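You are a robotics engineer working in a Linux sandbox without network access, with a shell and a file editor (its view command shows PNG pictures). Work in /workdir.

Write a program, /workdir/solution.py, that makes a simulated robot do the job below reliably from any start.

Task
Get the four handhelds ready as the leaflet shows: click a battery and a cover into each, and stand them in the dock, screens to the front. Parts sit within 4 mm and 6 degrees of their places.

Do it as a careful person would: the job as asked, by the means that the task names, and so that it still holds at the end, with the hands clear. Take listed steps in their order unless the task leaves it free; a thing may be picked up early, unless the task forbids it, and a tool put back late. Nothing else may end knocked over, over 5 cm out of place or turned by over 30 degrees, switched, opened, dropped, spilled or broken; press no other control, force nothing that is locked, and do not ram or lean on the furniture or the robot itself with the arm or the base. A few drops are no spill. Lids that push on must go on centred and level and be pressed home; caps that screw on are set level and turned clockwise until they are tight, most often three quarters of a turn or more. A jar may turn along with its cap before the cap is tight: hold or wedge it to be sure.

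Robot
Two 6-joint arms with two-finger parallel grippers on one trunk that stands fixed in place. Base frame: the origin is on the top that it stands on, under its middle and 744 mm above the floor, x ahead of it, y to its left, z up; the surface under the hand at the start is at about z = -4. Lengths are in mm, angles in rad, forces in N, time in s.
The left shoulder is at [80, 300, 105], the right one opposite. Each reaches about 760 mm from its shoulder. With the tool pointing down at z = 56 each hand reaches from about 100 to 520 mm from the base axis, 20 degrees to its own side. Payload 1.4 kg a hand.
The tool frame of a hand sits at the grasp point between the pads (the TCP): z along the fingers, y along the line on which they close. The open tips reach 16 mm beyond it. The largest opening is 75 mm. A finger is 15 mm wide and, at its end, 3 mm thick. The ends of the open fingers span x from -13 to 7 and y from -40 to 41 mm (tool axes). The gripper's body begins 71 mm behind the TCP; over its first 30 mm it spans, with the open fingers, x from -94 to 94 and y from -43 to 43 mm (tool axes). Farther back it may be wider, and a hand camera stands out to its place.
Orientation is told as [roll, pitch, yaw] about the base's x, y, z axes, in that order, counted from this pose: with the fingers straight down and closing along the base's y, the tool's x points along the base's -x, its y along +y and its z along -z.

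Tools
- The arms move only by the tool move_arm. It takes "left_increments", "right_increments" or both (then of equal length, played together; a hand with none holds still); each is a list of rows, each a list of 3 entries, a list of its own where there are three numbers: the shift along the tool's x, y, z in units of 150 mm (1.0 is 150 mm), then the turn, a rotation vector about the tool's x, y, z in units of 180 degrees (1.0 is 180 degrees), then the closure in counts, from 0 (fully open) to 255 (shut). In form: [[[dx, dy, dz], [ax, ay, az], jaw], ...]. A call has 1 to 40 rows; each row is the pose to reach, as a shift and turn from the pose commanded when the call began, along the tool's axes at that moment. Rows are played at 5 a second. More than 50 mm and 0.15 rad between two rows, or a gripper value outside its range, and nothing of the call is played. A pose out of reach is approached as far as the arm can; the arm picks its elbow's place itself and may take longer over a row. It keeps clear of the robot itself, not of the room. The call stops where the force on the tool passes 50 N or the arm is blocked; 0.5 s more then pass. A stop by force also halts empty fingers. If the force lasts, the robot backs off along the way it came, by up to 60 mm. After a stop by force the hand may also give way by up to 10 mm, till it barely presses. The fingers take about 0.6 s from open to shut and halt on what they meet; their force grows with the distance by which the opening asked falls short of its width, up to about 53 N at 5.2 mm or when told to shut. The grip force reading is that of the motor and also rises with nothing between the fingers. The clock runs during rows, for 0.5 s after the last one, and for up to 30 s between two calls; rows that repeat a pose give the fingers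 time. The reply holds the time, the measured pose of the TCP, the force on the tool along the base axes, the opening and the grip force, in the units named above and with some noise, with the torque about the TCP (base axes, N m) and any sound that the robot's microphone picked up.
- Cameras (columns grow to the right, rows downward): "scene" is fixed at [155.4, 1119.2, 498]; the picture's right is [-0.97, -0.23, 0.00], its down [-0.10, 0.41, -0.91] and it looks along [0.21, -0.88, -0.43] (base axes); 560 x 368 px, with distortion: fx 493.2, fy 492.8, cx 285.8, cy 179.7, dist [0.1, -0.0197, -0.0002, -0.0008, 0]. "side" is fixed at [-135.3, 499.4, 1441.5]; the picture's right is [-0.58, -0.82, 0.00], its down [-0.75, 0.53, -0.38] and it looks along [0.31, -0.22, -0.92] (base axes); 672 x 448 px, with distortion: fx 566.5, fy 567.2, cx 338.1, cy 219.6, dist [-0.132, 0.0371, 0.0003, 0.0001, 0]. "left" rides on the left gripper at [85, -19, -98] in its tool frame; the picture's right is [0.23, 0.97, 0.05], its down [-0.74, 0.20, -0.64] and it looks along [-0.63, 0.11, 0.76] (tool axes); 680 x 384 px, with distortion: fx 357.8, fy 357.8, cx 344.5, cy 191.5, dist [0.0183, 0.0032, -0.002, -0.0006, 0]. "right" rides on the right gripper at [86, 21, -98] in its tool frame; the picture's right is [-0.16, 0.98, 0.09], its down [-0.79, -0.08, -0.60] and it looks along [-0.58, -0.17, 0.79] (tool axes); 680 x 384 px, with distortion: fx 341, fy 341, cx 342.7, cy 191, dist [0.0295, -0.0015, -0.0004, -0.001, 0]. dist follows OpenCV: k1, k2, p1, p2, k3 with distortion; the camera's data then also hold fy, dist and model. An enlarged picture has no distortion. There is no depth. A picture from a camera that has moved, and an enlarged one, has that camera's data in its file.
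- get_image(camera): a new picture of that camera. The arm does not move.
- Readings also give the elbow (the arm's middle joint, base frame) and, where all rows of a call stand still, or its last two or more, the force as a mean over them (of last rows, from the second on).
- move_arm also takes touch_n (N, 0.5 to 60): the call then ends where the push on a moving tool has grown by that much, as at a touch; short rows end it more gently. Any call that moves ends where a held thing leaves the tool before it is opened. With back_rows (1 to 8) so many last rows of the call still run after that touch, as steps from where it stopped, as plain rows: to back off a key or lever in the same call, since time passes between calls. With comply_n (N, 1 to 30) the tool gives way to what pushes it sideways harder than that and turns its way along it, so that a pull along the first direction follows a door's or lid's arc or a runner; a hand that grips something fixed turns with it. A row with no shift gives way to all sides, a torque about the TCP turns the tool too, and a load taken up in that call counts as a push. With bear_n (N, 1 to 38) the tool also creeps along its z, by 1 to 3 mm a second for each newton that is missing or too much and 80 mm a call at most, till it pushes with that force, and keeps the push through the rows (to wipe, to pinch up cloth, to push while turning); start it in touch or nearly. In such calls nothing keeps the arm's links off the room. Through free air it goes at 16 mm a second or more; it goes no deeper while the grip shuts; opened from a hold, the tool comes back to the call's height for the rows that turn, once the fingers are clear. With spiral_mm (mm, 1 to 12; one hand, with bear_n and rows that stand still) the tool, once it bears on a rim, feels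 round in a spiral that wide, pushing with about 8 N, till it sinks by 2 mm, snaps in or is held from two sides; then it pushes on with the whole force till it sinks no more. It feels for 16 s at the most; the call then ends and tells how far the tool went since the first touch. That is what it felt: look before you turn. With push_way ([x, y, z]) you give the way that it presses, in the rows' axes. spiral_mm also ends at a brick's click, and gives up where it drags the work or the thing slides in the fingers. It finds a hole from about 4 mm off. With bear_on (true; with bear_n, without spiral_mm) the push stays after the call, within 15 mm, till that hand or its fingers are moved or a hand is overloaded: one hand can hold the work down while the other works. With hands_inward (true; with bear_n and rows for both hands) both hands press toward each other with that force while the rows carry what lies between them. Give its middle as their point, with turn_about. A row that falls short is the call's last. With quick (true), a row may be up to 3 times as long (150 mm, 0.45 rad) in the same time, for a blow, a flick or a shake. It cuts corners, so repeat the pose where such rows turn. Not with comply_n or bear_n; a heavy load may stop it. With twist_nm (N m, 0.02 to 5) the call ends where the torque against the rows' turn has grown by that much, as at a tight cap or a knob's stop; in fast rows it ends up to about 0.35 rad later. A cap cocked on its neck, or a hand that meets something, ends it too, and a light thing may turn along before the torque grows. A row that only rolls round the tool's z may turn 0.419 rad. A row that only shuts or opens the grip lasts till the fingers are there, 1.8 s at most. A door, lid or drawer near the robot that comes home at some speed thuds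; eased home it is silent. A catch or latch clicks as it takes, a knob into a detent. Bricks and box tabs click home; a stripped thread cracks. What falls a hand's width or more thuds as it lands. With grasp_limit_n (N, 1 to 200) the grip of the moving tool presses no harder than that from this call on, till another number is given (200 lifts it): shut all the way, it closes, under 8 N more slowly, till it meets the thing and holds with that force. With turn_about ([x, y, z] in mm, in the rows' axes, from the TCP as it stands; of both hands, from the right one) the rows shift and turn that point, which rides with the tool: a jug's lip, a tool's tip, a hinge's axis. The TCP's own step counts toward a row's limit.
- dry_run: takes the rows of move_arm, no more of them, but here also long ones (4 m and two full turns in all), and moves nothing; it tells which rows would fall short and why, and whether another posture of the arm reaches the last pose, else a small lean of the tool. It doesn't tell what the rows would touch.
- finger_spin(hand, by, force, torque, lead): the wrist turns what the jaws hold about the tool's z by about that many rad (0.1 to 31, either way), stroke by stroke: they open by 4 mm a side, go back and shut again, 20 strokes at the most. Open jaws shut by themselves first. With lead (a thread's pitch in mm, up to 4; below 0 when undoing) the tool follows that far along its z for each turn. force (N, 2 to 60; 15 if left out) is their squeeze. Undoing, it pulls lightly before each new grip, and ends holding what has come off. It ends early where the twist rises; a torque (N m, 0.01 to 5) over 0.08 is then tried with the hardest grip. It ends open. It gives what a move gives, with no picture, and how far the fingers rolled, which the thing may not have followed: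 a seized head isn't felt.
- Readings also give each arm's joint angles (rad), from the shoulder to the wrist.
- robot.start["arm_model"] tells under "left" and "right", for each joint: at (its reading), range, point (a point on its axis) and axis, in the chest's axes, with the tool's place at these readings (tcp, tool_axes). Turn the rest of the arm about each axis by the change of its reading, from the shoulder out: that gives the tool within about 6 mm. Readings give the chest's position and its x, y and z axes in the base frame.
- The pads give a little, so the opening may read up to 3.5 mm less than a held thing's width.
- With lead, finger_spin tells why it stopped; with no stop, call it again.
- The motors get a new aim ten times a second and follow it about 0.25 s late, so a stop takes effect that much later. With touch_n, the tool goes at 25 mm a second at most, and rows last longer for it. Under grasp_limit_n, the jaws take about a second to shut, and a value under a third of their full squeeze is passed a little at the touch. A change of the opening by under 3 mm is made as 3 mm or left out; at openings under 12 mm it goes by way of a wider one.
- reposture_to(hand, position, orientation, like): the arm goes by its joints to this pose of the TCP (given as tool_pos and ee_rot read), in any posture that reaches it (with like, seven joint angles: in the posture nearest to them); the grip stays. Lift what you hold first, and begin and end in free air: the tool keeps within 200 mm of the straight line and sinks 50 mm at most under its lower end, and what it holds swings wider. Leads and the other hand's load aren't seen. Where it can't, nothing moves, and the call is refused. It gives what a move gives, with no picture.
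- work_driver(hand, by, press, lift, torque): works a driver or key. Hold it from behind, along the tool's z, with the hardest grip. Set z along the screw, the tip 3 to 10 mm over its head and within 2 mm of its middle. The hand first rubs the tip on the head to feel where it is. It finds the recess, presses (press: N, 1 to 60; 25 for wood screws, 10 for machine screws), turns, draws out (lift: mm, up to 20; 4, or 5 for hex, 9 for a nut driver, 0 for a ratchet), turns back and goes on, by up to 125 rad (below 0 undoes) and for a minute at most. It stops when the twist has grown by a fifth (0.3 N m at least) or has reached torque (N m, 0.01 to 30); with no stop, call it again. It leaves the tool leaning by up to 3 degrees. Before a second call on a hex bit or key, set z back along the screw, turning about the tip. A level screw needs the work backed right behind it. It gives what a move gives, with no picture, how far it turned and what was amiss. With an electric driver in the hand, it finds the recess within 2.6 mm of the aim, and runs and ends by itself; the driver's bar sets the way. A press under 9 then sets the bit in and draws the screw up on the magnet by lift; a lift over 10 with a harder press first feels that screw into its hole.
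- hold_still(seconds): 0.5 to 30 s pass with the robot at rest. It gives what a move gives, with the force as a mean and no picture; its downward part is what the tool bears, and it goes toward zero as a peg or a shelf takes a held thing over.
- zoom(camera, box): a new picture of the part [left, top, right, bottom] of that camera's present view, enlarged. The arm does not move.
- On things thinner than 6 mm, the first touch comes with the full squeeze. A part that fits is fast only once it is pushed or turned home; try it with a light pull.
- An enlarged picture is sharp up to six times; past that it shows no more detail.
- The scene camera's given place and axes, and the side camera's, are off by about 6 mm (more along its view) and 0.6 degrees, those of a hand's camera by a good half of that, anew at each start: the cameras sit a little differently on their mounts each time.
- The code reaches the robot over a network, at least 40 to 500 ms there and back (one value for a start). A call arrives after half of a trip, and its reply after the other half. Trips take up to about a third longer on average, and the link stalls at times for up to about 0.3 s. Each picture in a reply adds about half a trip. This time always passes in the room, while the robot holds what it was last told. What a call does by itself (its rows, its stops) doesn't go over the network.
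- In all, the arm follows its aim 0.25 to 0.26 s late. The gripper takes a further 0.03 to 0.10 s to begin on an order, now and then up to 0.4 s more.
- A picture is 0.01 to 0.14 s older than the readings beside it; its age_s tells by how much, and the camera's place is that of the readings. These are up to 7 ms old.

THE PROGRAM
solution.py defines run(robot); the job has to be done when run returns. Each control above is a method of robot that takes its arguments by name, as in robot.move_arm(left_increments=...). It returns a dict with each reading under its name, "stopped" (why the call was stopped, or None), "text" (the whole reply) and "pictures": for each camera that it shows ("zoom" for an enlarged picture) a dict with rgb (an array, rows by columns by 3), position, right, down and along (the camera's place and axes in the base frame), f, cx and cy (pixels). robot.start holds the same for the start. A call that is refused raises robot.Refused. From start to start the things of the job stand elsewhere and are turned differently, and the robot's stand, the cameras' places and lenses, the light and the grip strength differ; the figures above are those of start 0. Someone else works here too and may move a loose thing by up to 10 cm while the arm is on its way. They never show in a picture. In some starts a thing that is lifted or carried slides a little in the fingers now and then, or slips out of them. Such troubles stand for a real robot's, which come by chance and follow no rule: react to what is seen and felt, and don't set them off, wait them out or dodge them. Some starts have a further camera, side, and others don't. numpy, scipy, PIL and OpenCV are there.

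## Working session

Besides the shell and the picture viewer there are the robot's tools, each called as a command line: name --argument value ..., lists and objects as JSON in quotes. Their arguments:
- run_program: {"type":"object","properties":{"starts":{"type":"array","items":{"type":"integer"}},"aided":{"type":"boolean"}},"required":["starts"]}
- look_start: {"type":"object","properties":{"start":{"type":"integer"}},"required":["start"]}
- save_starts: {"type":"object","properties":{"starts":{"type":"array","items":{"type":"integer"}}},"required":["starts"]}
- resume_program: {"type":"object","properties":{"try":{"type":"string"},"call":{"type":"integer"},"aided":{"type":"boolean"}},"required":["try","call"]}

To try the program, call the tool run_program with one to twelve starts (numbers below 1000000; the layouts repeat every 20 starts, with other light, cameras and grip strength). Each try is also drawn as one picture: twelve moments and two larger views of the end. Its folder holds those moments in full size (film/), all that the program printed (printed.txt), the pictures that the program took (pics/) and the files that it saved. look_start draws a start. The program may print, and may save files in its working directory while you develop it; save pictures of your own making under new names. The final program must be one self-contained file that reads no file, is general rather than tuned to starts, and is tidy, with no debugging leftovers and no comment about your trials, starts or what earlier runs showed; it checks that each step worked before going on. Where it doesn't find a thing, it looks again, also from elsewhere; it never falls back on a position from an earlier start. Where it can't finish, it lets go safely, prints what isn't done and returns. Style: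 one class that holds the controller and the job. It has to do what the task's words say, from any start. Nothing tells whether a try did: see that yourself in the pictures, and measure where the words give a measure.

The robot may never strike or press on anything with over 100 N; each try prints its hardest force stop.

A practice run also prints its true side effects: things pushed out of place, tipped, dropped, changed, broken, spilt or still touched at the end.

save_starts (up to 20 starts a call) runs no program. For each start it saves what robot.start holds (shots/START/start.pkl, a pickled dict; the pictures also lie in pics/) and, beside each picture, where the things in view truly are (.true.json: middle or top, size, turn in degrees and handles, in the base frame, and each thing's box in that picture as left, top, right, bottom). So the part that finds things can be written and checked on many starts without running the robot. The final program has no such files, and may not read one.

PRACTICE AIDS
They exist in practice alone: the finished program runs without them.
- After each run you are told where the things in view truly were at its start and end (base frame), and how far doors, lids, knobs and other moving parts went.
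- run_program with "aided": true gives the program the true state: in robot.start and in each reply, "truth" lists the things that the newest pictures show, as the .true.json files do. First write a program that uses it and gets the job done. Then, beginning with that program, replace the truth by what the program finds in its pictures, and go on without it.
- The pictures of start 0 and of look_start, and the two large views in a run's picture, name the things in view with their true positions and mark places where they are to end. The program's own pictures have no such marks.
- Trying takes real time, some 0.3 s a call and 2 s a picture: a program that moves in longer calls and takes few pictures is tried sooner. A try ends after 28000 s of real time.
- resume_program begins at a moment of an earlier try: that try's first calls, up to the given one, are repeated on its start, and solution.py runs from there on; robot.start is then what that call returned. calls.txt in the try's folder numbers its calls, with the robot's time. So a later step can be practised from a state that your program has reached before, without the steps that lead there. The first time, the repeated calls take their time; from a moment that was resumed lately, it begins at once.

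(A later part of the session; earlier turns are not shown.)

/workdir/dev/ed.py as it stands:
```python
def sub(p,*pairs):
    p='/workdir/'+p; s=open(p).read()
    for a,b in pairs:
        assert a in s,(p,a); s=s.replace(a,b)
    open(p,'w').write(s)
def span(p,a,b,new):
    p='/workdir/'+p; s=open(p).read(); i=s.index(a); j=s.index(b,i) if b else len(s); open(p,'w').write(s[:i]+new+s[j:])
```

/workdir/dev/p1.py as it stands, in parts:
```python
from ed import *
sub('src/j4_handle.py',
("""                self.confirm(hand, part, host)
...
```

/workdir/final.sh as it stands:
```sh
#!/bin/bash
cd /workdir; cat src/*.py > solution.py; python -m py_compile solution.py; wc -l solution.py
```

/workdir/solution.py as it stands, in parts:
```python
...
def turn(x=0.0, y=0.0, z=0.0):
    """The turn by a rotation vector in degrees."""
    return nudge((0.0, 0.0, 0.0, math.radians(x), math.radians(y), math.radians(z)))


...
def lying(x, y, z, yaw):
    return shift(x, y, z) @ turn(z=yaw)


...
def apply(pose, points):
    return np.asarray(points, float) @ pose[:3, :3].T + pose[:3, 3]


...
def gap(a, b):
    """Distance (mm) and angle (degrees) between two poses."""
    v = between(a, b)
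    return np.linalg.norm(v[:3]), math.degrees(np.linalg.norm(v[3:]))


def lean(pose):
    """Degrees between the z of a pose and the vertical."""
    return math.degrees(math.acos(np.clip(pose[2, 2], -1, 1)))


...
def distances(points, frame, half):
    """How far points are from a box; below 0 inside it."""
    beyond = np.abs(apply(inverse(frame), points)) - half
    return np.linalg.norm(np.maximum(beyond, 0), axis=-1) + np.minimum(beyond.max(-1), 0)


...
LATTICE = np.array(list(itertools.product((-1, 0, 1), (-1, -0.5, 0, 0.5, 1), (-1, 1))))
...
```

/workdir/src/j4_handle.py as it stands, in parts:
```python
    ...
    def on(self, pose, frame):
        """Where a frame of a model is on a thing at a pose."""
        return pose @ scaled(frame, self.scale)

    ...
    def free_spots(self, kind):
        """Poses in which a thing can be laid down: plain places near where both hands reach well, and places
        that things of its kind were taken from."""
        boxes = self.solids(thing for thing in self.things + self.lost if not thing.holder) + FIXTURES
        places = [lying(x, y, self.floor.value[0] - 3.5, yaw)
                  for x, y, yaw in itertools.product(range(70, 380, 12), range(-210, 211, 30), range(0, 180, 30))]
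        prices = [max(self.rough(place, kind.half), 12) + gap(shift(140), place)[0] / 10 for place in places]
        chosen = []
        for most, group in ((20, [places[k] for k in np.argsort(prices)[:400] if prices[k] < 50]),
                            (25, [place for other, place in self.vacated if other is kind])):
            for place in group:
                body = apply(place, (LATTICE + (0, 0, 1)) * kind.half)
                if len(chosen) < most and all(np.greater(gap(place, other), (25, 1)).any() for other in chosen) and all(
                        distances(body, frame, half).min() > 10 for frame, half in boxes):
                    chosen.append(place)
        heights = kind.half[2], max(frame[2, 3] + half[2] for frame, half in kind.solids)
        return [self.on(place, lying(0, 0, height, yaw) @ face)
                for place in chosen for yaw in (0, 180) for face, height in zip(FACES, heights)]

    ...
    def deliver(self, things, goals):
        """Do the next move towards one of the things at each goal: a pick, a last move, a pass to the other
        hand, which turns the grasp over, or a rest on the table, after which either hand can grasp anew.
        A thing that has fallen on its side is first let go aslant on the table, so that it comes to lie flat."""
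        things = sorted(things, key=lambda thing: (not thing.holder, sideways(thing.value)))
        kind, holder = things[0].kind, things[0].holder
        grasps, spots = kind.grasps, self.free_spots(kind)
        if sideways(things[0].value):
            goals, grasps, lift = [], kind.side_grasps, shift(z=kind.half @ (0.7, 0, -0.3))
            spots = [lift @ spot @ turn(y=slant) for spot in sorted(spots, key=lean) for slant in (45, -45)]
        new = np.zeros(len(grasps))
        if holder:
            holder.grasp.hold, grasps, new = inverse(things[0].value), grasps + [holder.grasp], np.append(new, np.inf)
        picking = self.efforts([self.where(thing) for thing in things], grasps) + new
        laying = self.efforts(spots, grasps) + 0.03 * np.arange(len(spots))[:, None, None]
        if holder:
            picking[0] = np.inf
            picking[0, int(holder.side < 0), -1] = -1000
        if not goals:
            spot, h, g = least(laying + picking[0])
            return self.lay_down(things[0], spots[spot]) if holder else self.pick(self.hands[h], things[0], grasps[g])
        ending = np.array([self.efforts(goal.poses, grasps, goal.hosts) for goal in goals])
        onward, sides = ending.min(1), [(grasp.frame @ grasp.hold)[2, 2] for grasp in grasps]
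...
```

View /workdir/dev/m1.png

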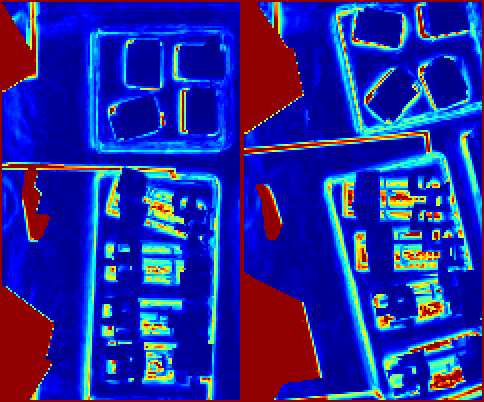

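```bash
cd /workdir/dev && export OMP_NUM_THREADS=1 OPENBLAS_NUM_THREADS=1; python - <<'EOF'
from ed import *
sub('src/j4_handle.py',
('''        """Poses in which a thing can be laid down: plain places near where both hands reach well, and places
        that things of its kind were taken from."""''','''        """Poses in which a thing can be laid down, each with its price: plain places near where both hands
        reach well, and places that things of its kind were taken from."""'''),
('''        for most, group in ((20, [places[k] for k in np.argsort(prices)[:400] if prices[k] < 50]),
                            (25, [place for other, place in self.vacated if other is kind])):
            for place in group:
                body = apply(place, (LATTICE + (0, 0, 1)) * kind.half)
                if len(chosen) < most and all(np.greater(gap(place, other), (25, 1)).any() for other in chosen) and all(
                        distances(body, frame, half).min() > 10 for frame, half in boxes):
                    chosen.append(place)
''','''        for most, group in ((20, [(places[k], prices[k] / 3 - 4) for k in np.argsort(prices)[:400] if prices[k] < 50]),
                            (25, [(place, 2.5) for other, place in self.vacated if other is kind])):
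            for place, price in group:
                if len(chosen) < most and all(np.greater(gap(place, other), (25, 1)).any() for other, _ in chosen):
                    body = apply(place, (LATTICE + (0, 0, 1)) * kind.half)
                    if all(distances(body, frame, half).min() > 10 for frame, half in boxes):
                        chosen.append((place, price))
'''),
('''        return [self.on(place, lying(0, 0, height, yaw) @ face)
                for place in chosen for yaw''','''        return [(self.on(place, lying(0, 0, height, yaw) @ face), price)
                for place, price in chosen for yaw'''),
('''        grasps, spots = kind.grasps, self.free_spots(kind)
''','''        grasps, free = kind.grasps, self.free_spots(kind)
'''),
('''            spots = [lift @ spot @ turn(y=slant) for spot in sorted(spots, key=lean) for slant in (45, -45)]
        new = np.zeros(len(grasps))
''','''            free = [(lift @ spot @ turn(y=slant), price + lean(spot) / 60)
                    for spot, price in free for slant in (45, -45)]
        spots, new = [spot for spot, _ in free], np.zeros(len(grasps))
'''),
('''0.03 * np.arange(len(spots))[:, None, None]''','''np.reshape([price for _, price in free], (-1, 1, 1))'''))
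EOF
cd ..; ./final.sh; awk 'length>120' solution.py; cd dev; head -30 sim.py | cut -c1-200; awk '{printf "%s %s %s| ", $1,$3,$5}' /tmp/sv_stress.txt
```

```text
1781 solution.py
# planner only: ideal arms, no pictures
from lib import *
exec(open('/workdir/dev/dbg.py').read())
import io,contextlib
EXTRA=json.load(open('/workdir/dev/leaf.json')) if os.path.exists('/workdir/dev/leaf.json') else {}
class Ideal:
    class Refused(Exception): pass
    def __init__(s,n):
        s.start=start(n%40); s.log=[]; s.r={k:v for k,v in s.start.items() if k!='pictures'}; s.r['text']='heard: snap'; s.r['stopped']=None; s.least=999; s.T=truth(n)
        s.leaf=([t for t in s.T if t['name']=='leaflet']+[EXTRA.get(str(n%20))])[0]
    def move_arm(s,**kw):
        s.log.append(0); s.r=dict(s.r)
        for h in s.job.hands:
            rows=kw.get(h.name+'_increments')
            if not rows: continue
            T0=Job.reading(s.r,h); prev=T0; assert len(rows)<=40
            for row in rows:
                T=T0@nudge(np.r_[np.array(row[0])*150,np.array(row[1])*np.pi]); g=gap(prev,T); assert g[0]<50 and g[1]<8.5,g; prev=T
                if s.leaf:
                    B=s.job.balls(h,joints_of(h.arm,inverse(h.arm.foot)@T),h.opening,s.job.load(h)); L=s.leaf; a,b,c=L['size']; P=np.abs(apply(inverse(lying(*L['centre'][:2],L['centre'][2]-c/2,L['yaw'
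                    e=np.c_[P[:,0]-a/2,(P[:,1]*c+P[:,2]*b/2-b*c/2)/math.hypot(c,b/2),P[:,2]-c]; d=(np.linalg.norm(np.maximum(e,0),axis=1)+np.minimum(e.max(1),0)-B[:,3]).min()
                    if d<s.least: s.least=d; s.when=len(s.log)
            s.r[h.name+'_tool_pos']=T[:3,3]; s.r[h.name+'_ee_rot']=Rotation.from_matrix((T@DOWN)[:3,:3]).as_euler('xyz'); s.r['clock']+=len(rows)/5+.8
            s.r[h.name+'_opening']=75-row[2]/3.4 if row[2]<255 else h.want
        return s.r
    def hold_still(s,**k): return s.r
    def dry_run(s,**k): assert len(list(k.values())[0])<=40; return dict(text='')
class SJ(Job):
    def survey(s):
        for h in s.hands:
1 13 0.7| 13 13 0.7| 15 13 1.6| 6 13 0.8| 15 13 1.8| 2 13 1.1| 3 13 1.0| 6 13 0.8| 7 13 1.8| 8 12 0.7| 100 13 0.6| 50 13 0.8| 
```

```bash
cd /workdir; ls; wc -l solution.py; awk '{printf "%s %s %s| ", $1,$3,$5}' /tmp/sv_stress.txt; echo; ps aux | grep sv4 | head
```

```text
__pycache__
dev
final.sh
mk.sh
old
pics
runs
shots
solution.py
src
start0
surveys
1781 solution.py
1 13 0.7| 13 13 0.7| 15 13 1.6| 6 13 0.8| 15 13 1.8| 2 13 1.1| 3 13 1.0| 6 13 0.8| 7 13 1.8| 8 12 0.7| 100 13 0.6| 50 13 0.8| 52 13 1.4| 54 13 1.0| 
agent    14309  0.0  0.0   4320  2676 ?        S    18:01   0:00 grep sv4
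```

```bash
cd /workdir; ls src dev; cat final.sh mk.sh; sed -n 1,420p solution.py
```

```text
dev:
ba1.pkl
ba1.py
ba2.py
ba2z.py
ba3.pkl
ba3.py
bench.py
calls.py
common.py
crop.py
cut.py
dbg.py
dck.py
dck2.py
det1.py
dk.py
dk3.py
dry.py
e1.py
e10.py
e2.py
e3.py
e4.py
e5.py
e6.py
e7.py
e8.py
e9.py
ed.py
err1.py
err2.py
err3.py
exp_base.py
fe.py
fing.py
fr.py
ft.py
held.py
hm.py
ho.py
je.py
kin0.py
lay.py
lib.py
logs.py
m1.png
m2.png
mem.py
mkbench.py
mksv.py
mont.py
moved.py
near.py
p1.py
pm.py
pole.py
prs.py
prs2.py
rect.py
rel.py
res.py
rf.py
ribs.py
rp.py
sc.py
sim.py
slim.py
sp.py
sv.py
sv3.py
sv4.py
t1.py
t2.py
t3.py
t4.py
trace.txt
va.py
vp.py
vp2.py
vp3.py
vw.py

src:
a_geom.py
b_arm.py
c_shape.py
d_models.py
e_view.py
j1_belief.py
j2_look.py
j3_move.py
j4_handle.py
z_run.py
#!/bin/bash
cd /workdir; cat src/*.py > solution.py; python -m py_compile solution.py; wc -l solution.py
#!/bin/bash
cd /workdir; cat src/[a-y]*.py dev/dbg.py "$@" > solution.py; python -m py_compile solution.py
"""Click a battery and a cover into each of four handhelds and stand them in their dock.

The hand cameras fit edge models of the things to their pictures. One Kalman filter takes all
these fits, and so learns where the things are and how far each arm truly is from its readings.
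Each move is chosen afresh from that belief. A step that doesn't check out raises RuntimeError,
after which the job is taken up again from whatever state it is in.
"""
import contextlib
import itertools
import math
from types import SimpleNamespace

import cv2
import numpy as np
from scipy import fft, linalg, ndimage
from scipy.optimize import linear_sum_assignment
from scipy.spatial import ConvexHull
from scipy.spatial.distance import cdist
from scipy.spatial.transform import Rotation

EYE = np.eye(3)
DOWN = np.diag([-1.0, 1.0, -1.0, 1.0])  # the tool pointing down, closing along y


# ---------------------------------------------------------------- poses (4 x 4, mm)

def shift(x=0.0, y=0.0, z=0.0):
    pose = np.eye(4)
    pose[:3, 3] = x, y, z
    return pose


def turn(x=0.0, y=0.0, z=0.0):
    """The turn by a rotation vector in degrees."""
    return nudge((0.0, 0.0, 0.0, math.radians(x), math.radians(y), math.radians(z)))


def nudge(v):
    """The pose of a shift (mm) and a rotation vector (rad)."""
    pose = np.eye(4)
    pose[:3, :3] = cv2.Rodrigues(np.array(v[3:6], float))[0]
    pose[:3, 3] = v[:3]
    return pose


def lying(x, y, z, yaw):
    return shift(x, y, z) @ turn(z=yaw)


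def inverse(pose):
    out = np.eye(4)
    out[:3, :3] = pose[:3, :3].T
    out[:3, 3] = -pose[:3, :3].T @ pose[:3, 3]
    return out


def scaled(pose, factor):
    out = pose.copy()
    out[:3, 3] *= factor
    return out


def apply(pose, points):
    return np.asarray(points, float) @ pose[:3, :3].T + pose[:3, 3]


def rotvec(m):
    v = 0.5 * np.array([m[2, 1] - m[1, 2], m[0, 2] - m[2, 0], m[1, 0] - m[0, 1]])
    sine, cosine = math.sqrt(v @ v), 0.5 * (m[0, 0] + m[1, 1] + m[2, 2] - 1)
    if cosine < -0.9:
        return Rotation.from_matrix(m[:3, :3]).as_rotvec()
    return v if sine < 1e-9 else v * (math.atan2(sine, cosine) / sine)


def between(a, b):
    """The nudge that leads from pose a to pose b, in the axes of a."""
    step = inverse(a) @ b
    return np.concatenate([step[:3, 3], rotvec(step)])


def gap(a, b):
    """Distance (mm) and angle (degrees) between two poses."""
    v = between(a, b)
    return np.linalg.norm(v[:3]), math.degrees(np.linalg.norm(v[3:]))


def lean(pose):
    """Degrees between the z of a pose and the vertical."""
    return math.degrees(math.acos(np.clip(pose[2, 2], -1, 1)))


def sideways(pose):
    return abs(pose[2, 0]) > 0.75


def adjoint(pose):
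    """The matrix that takes a nudge of a pose to the same motion about the outer frame."""
    out = np.kron(np.eye(2), pose[:3, :3])
    out[:3, 3:] = np.cross(pose[:3, 3], pose[:3, :3].T).T
    return out


def spread(mm, degrees):
    """Standard deviations for a nudge."""
    return np.concatenate([np.ones(3) * mm, np.ones(3) * np.radians(degrees)])


# ---------------------------------------------------------------- kinematics

JOINTS = [0, 1, 3, 4, 5, 6]  # the third reading belongs to no joint
SQUARE = np.array([0, 0, np.pi / 2, np.pi / 2, np.pi / 2, 0])  # upper arm up, tool down


def make_arm(model, chest):
    """An arm of a yaw joint, three parallel joints, a side tilt and a roll, told from its foot."""
    points, axes = np.array(model["point"], float)[JOINTS] + chest, np.array(model["axis"], float)[JOINTS]
    foot = points[0] * (1, 1, 0)
    arm = SimpleNamespace(foot=shift(*foot), points=points - foot, axes=axes / np.linalg.norm(axes, axis=1)[:, None],
                          at=np.array(model["at"], float)[JOINTS], limits=np.array(model["range"], float)[JOINTS],
                          tool=shift(*(np.array(model["tcp"]) + chest - foot)))
    arm.tool[:3, :3] = Rotation.from_matrix(np.array(model["tool_axes"]).T).as_matrix()
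    arm.tool, arm.points, arm.axes = chain(arm, SQUARE)
    arm.at, p = SQUARE, arm.points
    arm.sense = np.sign([arm.axes[0, 2], arm.axes[4, 0], arm.axes[5, 2]])
    arm.wrist = apply(inverse(arm.tool), [p[5, 0], p[5, 1], p[4, 2]])
    arm.shoulder = p[1, [0, 2]]
    arm.upper = p[2, 2] - p[1, 2]
    arm.fore = math.hypot(p[3, 0] - p[2, 0], p[3, 2] - p[2, 2])
    arm.crook = math.atan2(p[3, 2] - p[2, 2], p[3, 0] - p[2, 0])
    arm.neck = p[3, 2] - p[4, 2]
    return arm


def chain(arm, q):
    """The tool's pose, and a point and the direction of each joint's axis."""
    rot, pos = np.eye(3), np.zeros(3)
    points, axes = np.empty((6, 3)), np.empty((6, 3))
    for i in range(6):
        points[i], axes[i] = rot @ arm.points[i] + pos, rot @ arm.axes[i]
        rot = rot @ cv2.Rodrigues(arm.axes[i] * (q[i] - arm.at[i]))[0]
        pos = points[i] - rot @ arm.points[i]
    pose = shift(*pos)
    pose[:3, :3] = rot
    return pose @ arm.tool, points, axes


def posture_of(arm, pose):
    """A pose as the wrist's bearing, radius and height, and the tool's pitch, tilt and roll."""
    x, y, height = apply(pose, arm.wrist)
    bearing = math.atan2(y, x)
    c, s = math.cos(bearing), math.sin(bearing)
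    m = np.array([[c, s, 0], [-s, c, 0], [0, 0, 1]]) @ pose[:3, :3] @ DOWN[:3, :3]
    return np.array([bearing, math.hypot(x, y), height, math.atan2(m[0, 2], m[2, 2]),
                     -math.asin(max(-1.0, min(1.0, m[1, 2]))), math.atan2(m[1, 0], m[1, 1])])


def pose_of(arm, posture):
    bearing, _, _, pitch, tilt, roll = np.degrees(posture)
    return (turn(z=bearing) @ shift(posture[1], 0, posture[2]) @ turn(y=pitch) @ turn(x=tilt) @ turn(z=roll)
            @ DOWN @ shift(*-arm.wrist))


def joints_of(arm, pose):
    """The joint angles of a pose, limits aside; a pose that is too far away stretches the arm."""
    bearing, radius, height, pitch, tilt, roll = posture_of(arm, pose)
    out = radius + arm.neck * math.sin(pitch) - arm.shoulder[0]
    up = height + arm.neck * math.cos(pitch) - arm.shoulder[1]
    cosine = (out ** 2 + up ** 2 - arm.upper ** 2 - arm.fore ** 2) / (2 * arm.upper * arm.fore)
    bend = math.acos(max(-1.0, min(1.0, cosine)))
    first = math.atan2(out, up) - math.atan2(arm.fore * math.sin(bend), arm.upper + arm.fore * math.cos(bend))
    second = bend + arm.crook
    return np.array([bearing * arm.sense[0], first, second, pitch + np.pi - first - second,
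                     np.pi / 2 + tilt * arm.sense[1], roll * arm.sense[2]])


def slack(arm, q):
    """Degrees that the joint nearest to its end has left; below 0 out of reach."""
    return math.degrees(min((q - arm.limits[:, 0]).min(), (arm.limits[:, 1] - q).min(), q[2] - arm.crook - 0.25))


# ---------------------------------------------------------------- shapes

# Tints, as shares of red, green, blue and saturation: what grows towards the inside of an edge.
LIGHT = np.array([0.33, 0.34, 0.33, 0.0])
ORANGE = np.array([1.0, -0.4, -0.6, 0.0])
BLUE = np.array([-0.4, -0.6, 1.0, 0.0])
GOLD = np.array([0.5, 0.5, 0.0, 0.0])
GREEN = np.array([-0.5, 1.0, -0.2, 0.0])
SLATE = np.array([-0.15, -0.2, -0.2, -0.8])


def rectangle(x0, x1, y0, y1):
    return [(x0, y0), (x1, y0), (x1, y1), (x0, y1)]


def disc(x, y, radius, corners=10):
    return [(x + radius * math.cos(a), y + radius * math.sin(a))
            for a in np.linspace(0, 2 * np.pi, corners, endpoint=False)]


def arrow(tail, neck, tip, shaft, barb):
    return [(-shaft, tail), (shaft, tail), (shaft, neck), (barb, neck), (0, tip), (-barb, neck), (-shaft, neck)]


def edge(a, b, face, flank, tint, rounding=0.0, weight=1.0, crease=0.0):
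    """An edge between two faces. It counts by `weight` as an outline or as a printed line (no
    flank), and by `crease` where both faces show."""
    return np.r_[a, b, face, flank, tint, rounding, weight, crease]


def printed(frame, polygon, tint, weight=1.0, sides=None):
    """The edges of a polygon that is printed, anticlockwise, on the xy plane of a frame."""
    corners = apply(frame, [(x, y, 0) for x, y in polygon])
    return [edge(corners[i], corners[(i + 1) % len(corners)], frame[:3, 2], np.zeros(3), tint, weight=weight)
            for i in sides or range(len(corners))]


def box(frame, half, tint, rounding, top=1.0, upright=1.0, bottom=1.0, crease=0.0):
    """The edges of a box, with a weight for those at its top, sides and bottom."""
    half, rot, edges = np.array(half, float), frame[:3, :3], []
    for along, first, second in ((0, 2, 1), (1, 2, 0), (2, 0, 1)):
        for s, t in itertools.product((1, -1), repeat=2):
            weight = upright if along == 2 else top if s > 0 else bottom
            middle, reach = (s * EYE[first] + t * EYE[second]) * half, EYE[along] * (half - rounding)
            edges.append(edge(apply(frame, middle - reach), apply(frame, middle + reach), s * rot[:, first],
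                              t * rot[:, second], tint, rounding, weight, crease * (along != 2 and s > 0)))
    return [line for line in edges if line[-2:].any()]


def make_shape(step, edges, blocks=()):
    """Points along the edges of a thing, and the blocks (frame, half size) by which it hides things."""
    rows = []
    for line in edges:
        a, way = line[:3], line[3:6] - line[:3]
        length = np.linalg.norm(way)
        count = max(1, int(length / step))
        rows += [np.r_[a + way * (i + 0.8) / (count + 0.6), way / length, line[6:]] for i in range(count)]
    point, along, face, flank, tint, rest = np.split(np.array(rows), (3, 6, 9, 12, 16), axis=1)
    return SimpleNamespace(step=step, point=point, along=along, face=face, flank=flank, tint=tint,
                           rounding=rest[:, 0], weight=rest[:, 1], crease=rest[:, 2],
                           blocks=[(frame, np.array(half, float)) for frame, half in blocks])


def facing(shape, eye):
    """The edge points that an eye sees: index, place, way to the inside and weight."""
    distance = np.linalg.norm(eye - shape.point, axis=1)
    ray = (eye - shape.point) / distance[:, None]
    on_face, on_flank = (shape.face * ray).sum(1), (shape.flank * ray).sum(1)
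    flat = ~shape.flank.any(1)
    outline = ~flat & (on_face * on_flank < 0)
    weight = np.where(outline | flat & (on_face > 0.2), shape.weight,
                      shape.crease * (on_face > 0.1) * np.clip(1000 * on_flank / distance - 1, 0, 1))
    both = shape.face + shape.flank
    out = np.where(outline[:, None], np.cross(shape.along, ray), both)
    out *= (np.sign((out * both).sum(1)) / (np.linalg.norm(out, axis=1) + 1e-9))[:, None]
    inward = np.where(flat[:, None], np.cross(shape.face, shape.along),
                      np.where(outline[:, None], -out, -shape.flank))
    point = shape.point + shape.rounding[:, None] * (out - both)
    index = np.flatnonzero(weight > 0)
    index = index[~hidden(eye, point[index], shape.blocks, -0.7)]
    return index, point[index], inward[index], weight[index]


def hidden(eye, points, blocks, margin):
    """Which points lie behind one of the blocks, grown by a margin."""
    out = np.zeros(len(points), bool)
    for frame, half in blocks:
        back = inverse(frame)
        start = apply(back, eye)
        ray = apply(back, points) - start + 1e-9
        a, b = (-half - margin - start) / ray, (half + margin - start) / ray
        enter, leave = np.minimum(a, b).max(1), np.maximum(a, b).min(1)
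        out |= (enter < leave) & (enter < 1) & (leave > 0)
    return out


def make_pattern(tint, cell, yaws, layers):
    """How a face looks in one colour contrast, from polygons with their values: for each of several turns,
    grids of its area, its values and their squares."""
    half, grids = int(np.linalg.norm(layers[0][0], axis=1).max() / cell) + 1, {}
    for yaw in yaws:
        canvas = np.zeros((8 * half + 4, 8 * half + 4, 2), np.float32)
        for polygon, value in layers:
            corners = np.array(polygon) @ turn(z=yaw)[:2, :2].T * 4 / cell + 4 * half + 1.5
            cv2.fillPoly(canvas, [np.rint(corners).astype(np.int32)], (value, 1))
        ink, area = cv2.split(cv2.resize(canvas, None, fx=0.25, fy=0.25, interpolation=cv2.INTER_AREA))
        grids[yaw] = np.array([area, ink, ink * ink])
    return SimpleNamespace(tint=tint, cell=cell, half=half, grids=grids)


def distances(points, frame, half):
    """How far points are from a box; below 0 inside it."""
    beyond = np.abs(apply(inverse(frame), points)) - half
    return np.linalg.norm(np.maximum(beyond, 0), axis=-1) + np.minimum(beyond.max(-1), 0)


def inside(point, boxes):
    return any(distances(point, frame, half) < 0 for frame, half in boxes)


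def apart(a, b):
    """The least distance between two sets of balls."""
    return (cdist(a[:, :3], b[:, :3]) - a[:, 3:] - b[:, 3]).min()


# ---------------------------------------------------------------- the things, at their largest size
# x runs across a thing, y the way its arrow points, z out of its back; the dock's y is its rear.

ORIGIN = np.eye(4)
BATTERY_SEAT = shift(z=11.0)
COVER_SEAT = shift(z=16.5)
PITCH = 85
MOUTHS = [shift(PITCH * k, 1.3, 58.6) @ turn(x=-10) for k in (-1.5, -0.5, 0.5, 1.5)]
STANDING = shift(z=43) @ turn(z=180) @ turn(x=90)  # a handheld in a pocket, from the pocket's mouth
FACE_UP = turn(y=180)
FACES, SIDES = (ORIGIN, FACE_UP), (turn(y=90), turn(y=-90))
SCREEN, BUTTON = rectangle(-20.25, 20.25, -3.4, 58.2), rectangle(-9.55, 9.55, -16.8, -7.3)


def make_kind(name, step, edges, solids, support, scores=(0.7, 0.8), blocks=None):
    """A kind of thing: its shape, the boxes that it fills, the support that a first sight of it needs,
    and the scores that a later and a first sight need."""
    solids = [(frame, np.array(half, float)) for frame, half in solids]
    return SimpleNamespace(name=name, shape=make_shape(step, edges, blocks or solids), solids=solids,
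                           half=solids[0][1], support=support, scores=scores)


def battery_edges(frame, bottom):
    top = frame @ shift(z=7.1)
    edges = box(frame, (18.5, 27.5, 7), BLUE, 1.0, bottom=bottom)
    edges += printed(top, rectangle(-16.6, 16.6, -25.5, 15.25), GOLD)
    edges += printed(top, rectangle(-16.6, 16.6, 15.25, 25.3), -BLUE, 0.3, (1, 2, 3))
    edges += printed(top, arrow(-10.25, -0.1, 12.25, 3.9, 11.6), -GOLD)
    edges += printed(top, rectangle(-13, 7, -20.9, -18.8), -LIGHT, 0.5, (0, 2))
    edges += printed(top, rectangle(-13, 13, -16.25, -14.15), -LIGHT, 0.5, (0, 2))
    for x in (-8.6, 0, 8.6):
        edges += printed(top, rectangle(x - 3.4, x + 3.4, 16.75, 24.6), GOLD)
    return edges


def cover_edges(frame):
    return (box(frame, (24, 34, 5.45), SLATE, 1.15, bottom=0.4)
            + box(frame, (24, 34, 5.2), LIGHT, 1.15, top=0, upright=0, bottom=0, crease=1))


def handheld_edges():
    edges = box(shift(z=6.45), (27, 75, 4.55), ORANGE, 1.1, bottom=0, upright=0.5, crease=0.2)
    edges += printed(shift(z=11.3), disc(0, 58.2, 5), -ORANGE)
    for yaw, a, b in ((0, 26, 75), (90, 74, 27), (180, 26, 75), (270, 74, 27)):
        edges += printed(turn(z=yaw) @ shift(y=-b) @ turn(x=90), rectangle(-a, a, 1.9, 11), ORANGE, 0.5, (0,))
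    return edges


def front_edges():
    face = FACE_UP @ shift(z=11.2)
    edges = box(FACE_UP @ shift(z=4.55), (27, 75, 6.45), SLATE, 2.0, top=0.5, upright=0.5, bottom=0)
    edges += printed(face, SCREEN, BLUE + 0.5 * LIGHT, 0.7) + printed(face, BUTTON, GOLD, 2.0)
    for top in (-20.5, -32.3, -44.1, -55.9):
        edges += printed(face, rectangle(-20, 20, top - 9.4, top), LIGHT, 0.6)
    return edges


def rim_edges(frame, a, b, tint, rounding, weight, crease):
    """The rim of a hollow with the half sizes a and b."""
    sides = [(frame @ turn(z=yaw), *half) for yaw, half in zip((0, 90, 180, 270), [(a, b), (b, a)] * 2)]
    return [edge(apply(side, (-c, -d, 0)), apply(side, (c, -d, 0)), side[:3, 2], side[:3, 1], tint, rounding,
                 weight, crease) for side, c, d in sides]


def bay_edges():
    edges = rim_edges(shift(z=11), 18.8, 28.1, ORANGE, 1.1, 1.0, 0.2)
    edges += printed(shift(z=4.3), arrow(-10.9, -0.3, 13.15, 4.5, 12.9), LIGHT)
    for x in (-9.3, 0, 9.3):
        edges += printed(shift(z=4.3), rectangle(x - 3.7, x + 3.7, 17.7, 26.05), GOLD)
    return edges


def make_dock():
    edges, blocks = box(shift(z=11), (180, 50, 11), -LIGHT, 2.5, bottom=0.5), [(shift(z=11), (179, 49, 10.5))]
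    for mouth in MOUTHS:
        edges += box(mouth @ shift(z=-17), (35, 18, 17), -LIGHT, 2.3, bottom=0)
        edges += rim_edges(mouth, 28.2, 12.2, LIGHT, 1.5, 0.7, 0.4)
        edges += printed(shift(z=22.9), disc(mouth[0, 3], -38.4, 2.35, 6), GREEN, 3)
        for side in (1, -1):
            blocks += [(mouth @ shift(0, 15 * side, -22), (35, 2.5, 21.5)),
                       (mouth @ shift(32 * side, 0, -22), (2.5, 18, 21.5))]
    solids = [(shift(z=11), (180, 50, 11))] + [(mouth @ shift(z=-20), (35, 18, 20)) for mouth in MOUTHS]
    return make_kind("dock", 4.0, edges, solids, 90, (0.52, 0.67), blocks)


BODY = (ORIGIN, (27, 75, 11))
UNDERSIDE = printed(FACE_UP @ shift(z=6.7), rectangle(-18.3, 18.3, -27.3, 27.3), BLUE, 0.8)
BATTERY = make_kind("battery", 2.5, battery_edges(ORIGIN, 0.3) + UNDERSIDE, [(ORIGIN, (18.5, 27.5, 7))], 45)
COVER = make_kind("cover", 2.5, cover_edges(ORIGIN), [(ORIGIN, (24, 34, 5.5))], 28, (0.72, 0.86))
EMPTY = make_kind("handheld without battery", 3.0, handheld_edges() + bay_edges(), [BODY], 55, (0.7, 0.8),
                  [(shift(z=-4), (27, 75, 7))] + [(shift(k * 23.15, 0, 7), (3.85, 75, 4)) for k in (1, -1)]
                  + [(shift(0, k * 51.65, 7), (27, 23.35, 4)) for k in (1, -1)])
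LOADED = make_kind("handheld with battery", 3.0, handheld_edges() + battery_edges(BATTERY_SEAT, 0),
                   [BODY, (BATTERY_SEAT, BATTERY.half)], 55)
CLOSED = make_kind("handheld with cover", 3.0, handheld_edges() + front_edges() + cover_edges(COVER_SEAT),
                   [BODY, (COVER_SEAT, COVER.half)], 55)
DOCK = make_dock()
HANDHELDS = (EMPTY, LOADED, CLOSED)

# What to search a picture for: a pattern, its height over the floor, and what it may turn out to be.
SEARCHES = [
    (make_pattern(-LIGHT, 6, range(-135, -44, 3),
                  [(rectangle(-200, 200, -70, 80), 0), (rectangle(-180, 180, -58, 55), 1)]),
     (14,), 1, [(DOCK, shift(x, y, -18)) for x in range(-60, 61, 15) for y in (-10, 10)]),
    (make_pattern(ORANGE, 3, range(0, 180, 6),
                  [(rectangle(-35, 35, -85, 85), 0), (rectangle(-27, 27, -75, 75), 1),
                   (rectangle(-20, 20, -29, 29), 0)]),
     (22,), 5, [(kind, lying(0, 0, -11, yaw)) for kind in HANDHELDS for yaw in (0, 180)]),
    (make_pattern(GOLD, 2, range(0, 360, 12),
                  [(rectangle(-23, 23, -32, 32), 0), (rectangle(-17, 17, -26, 15), 1),
                   (arrow(-10.5, 0, 12.5, 4, 12), 0.1), (rectangle(-12.5, 12.5, 17, 25), 0.6),
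                   (rectangle(-13, 11, -21, -14.5), 0.5)]),
     (14, 38), 6, [(BATTERY, shift(z=-7))]),
    (make_pattern(-LIGHT, 3, range(0, 180, 10), [(rectangle(-35, 35, -45, 45), 0), (rectangle(-26, 26, -36, 36), 1)]),
     (5.5, 30), 8, [(COVER, ORIGIN)]),
```

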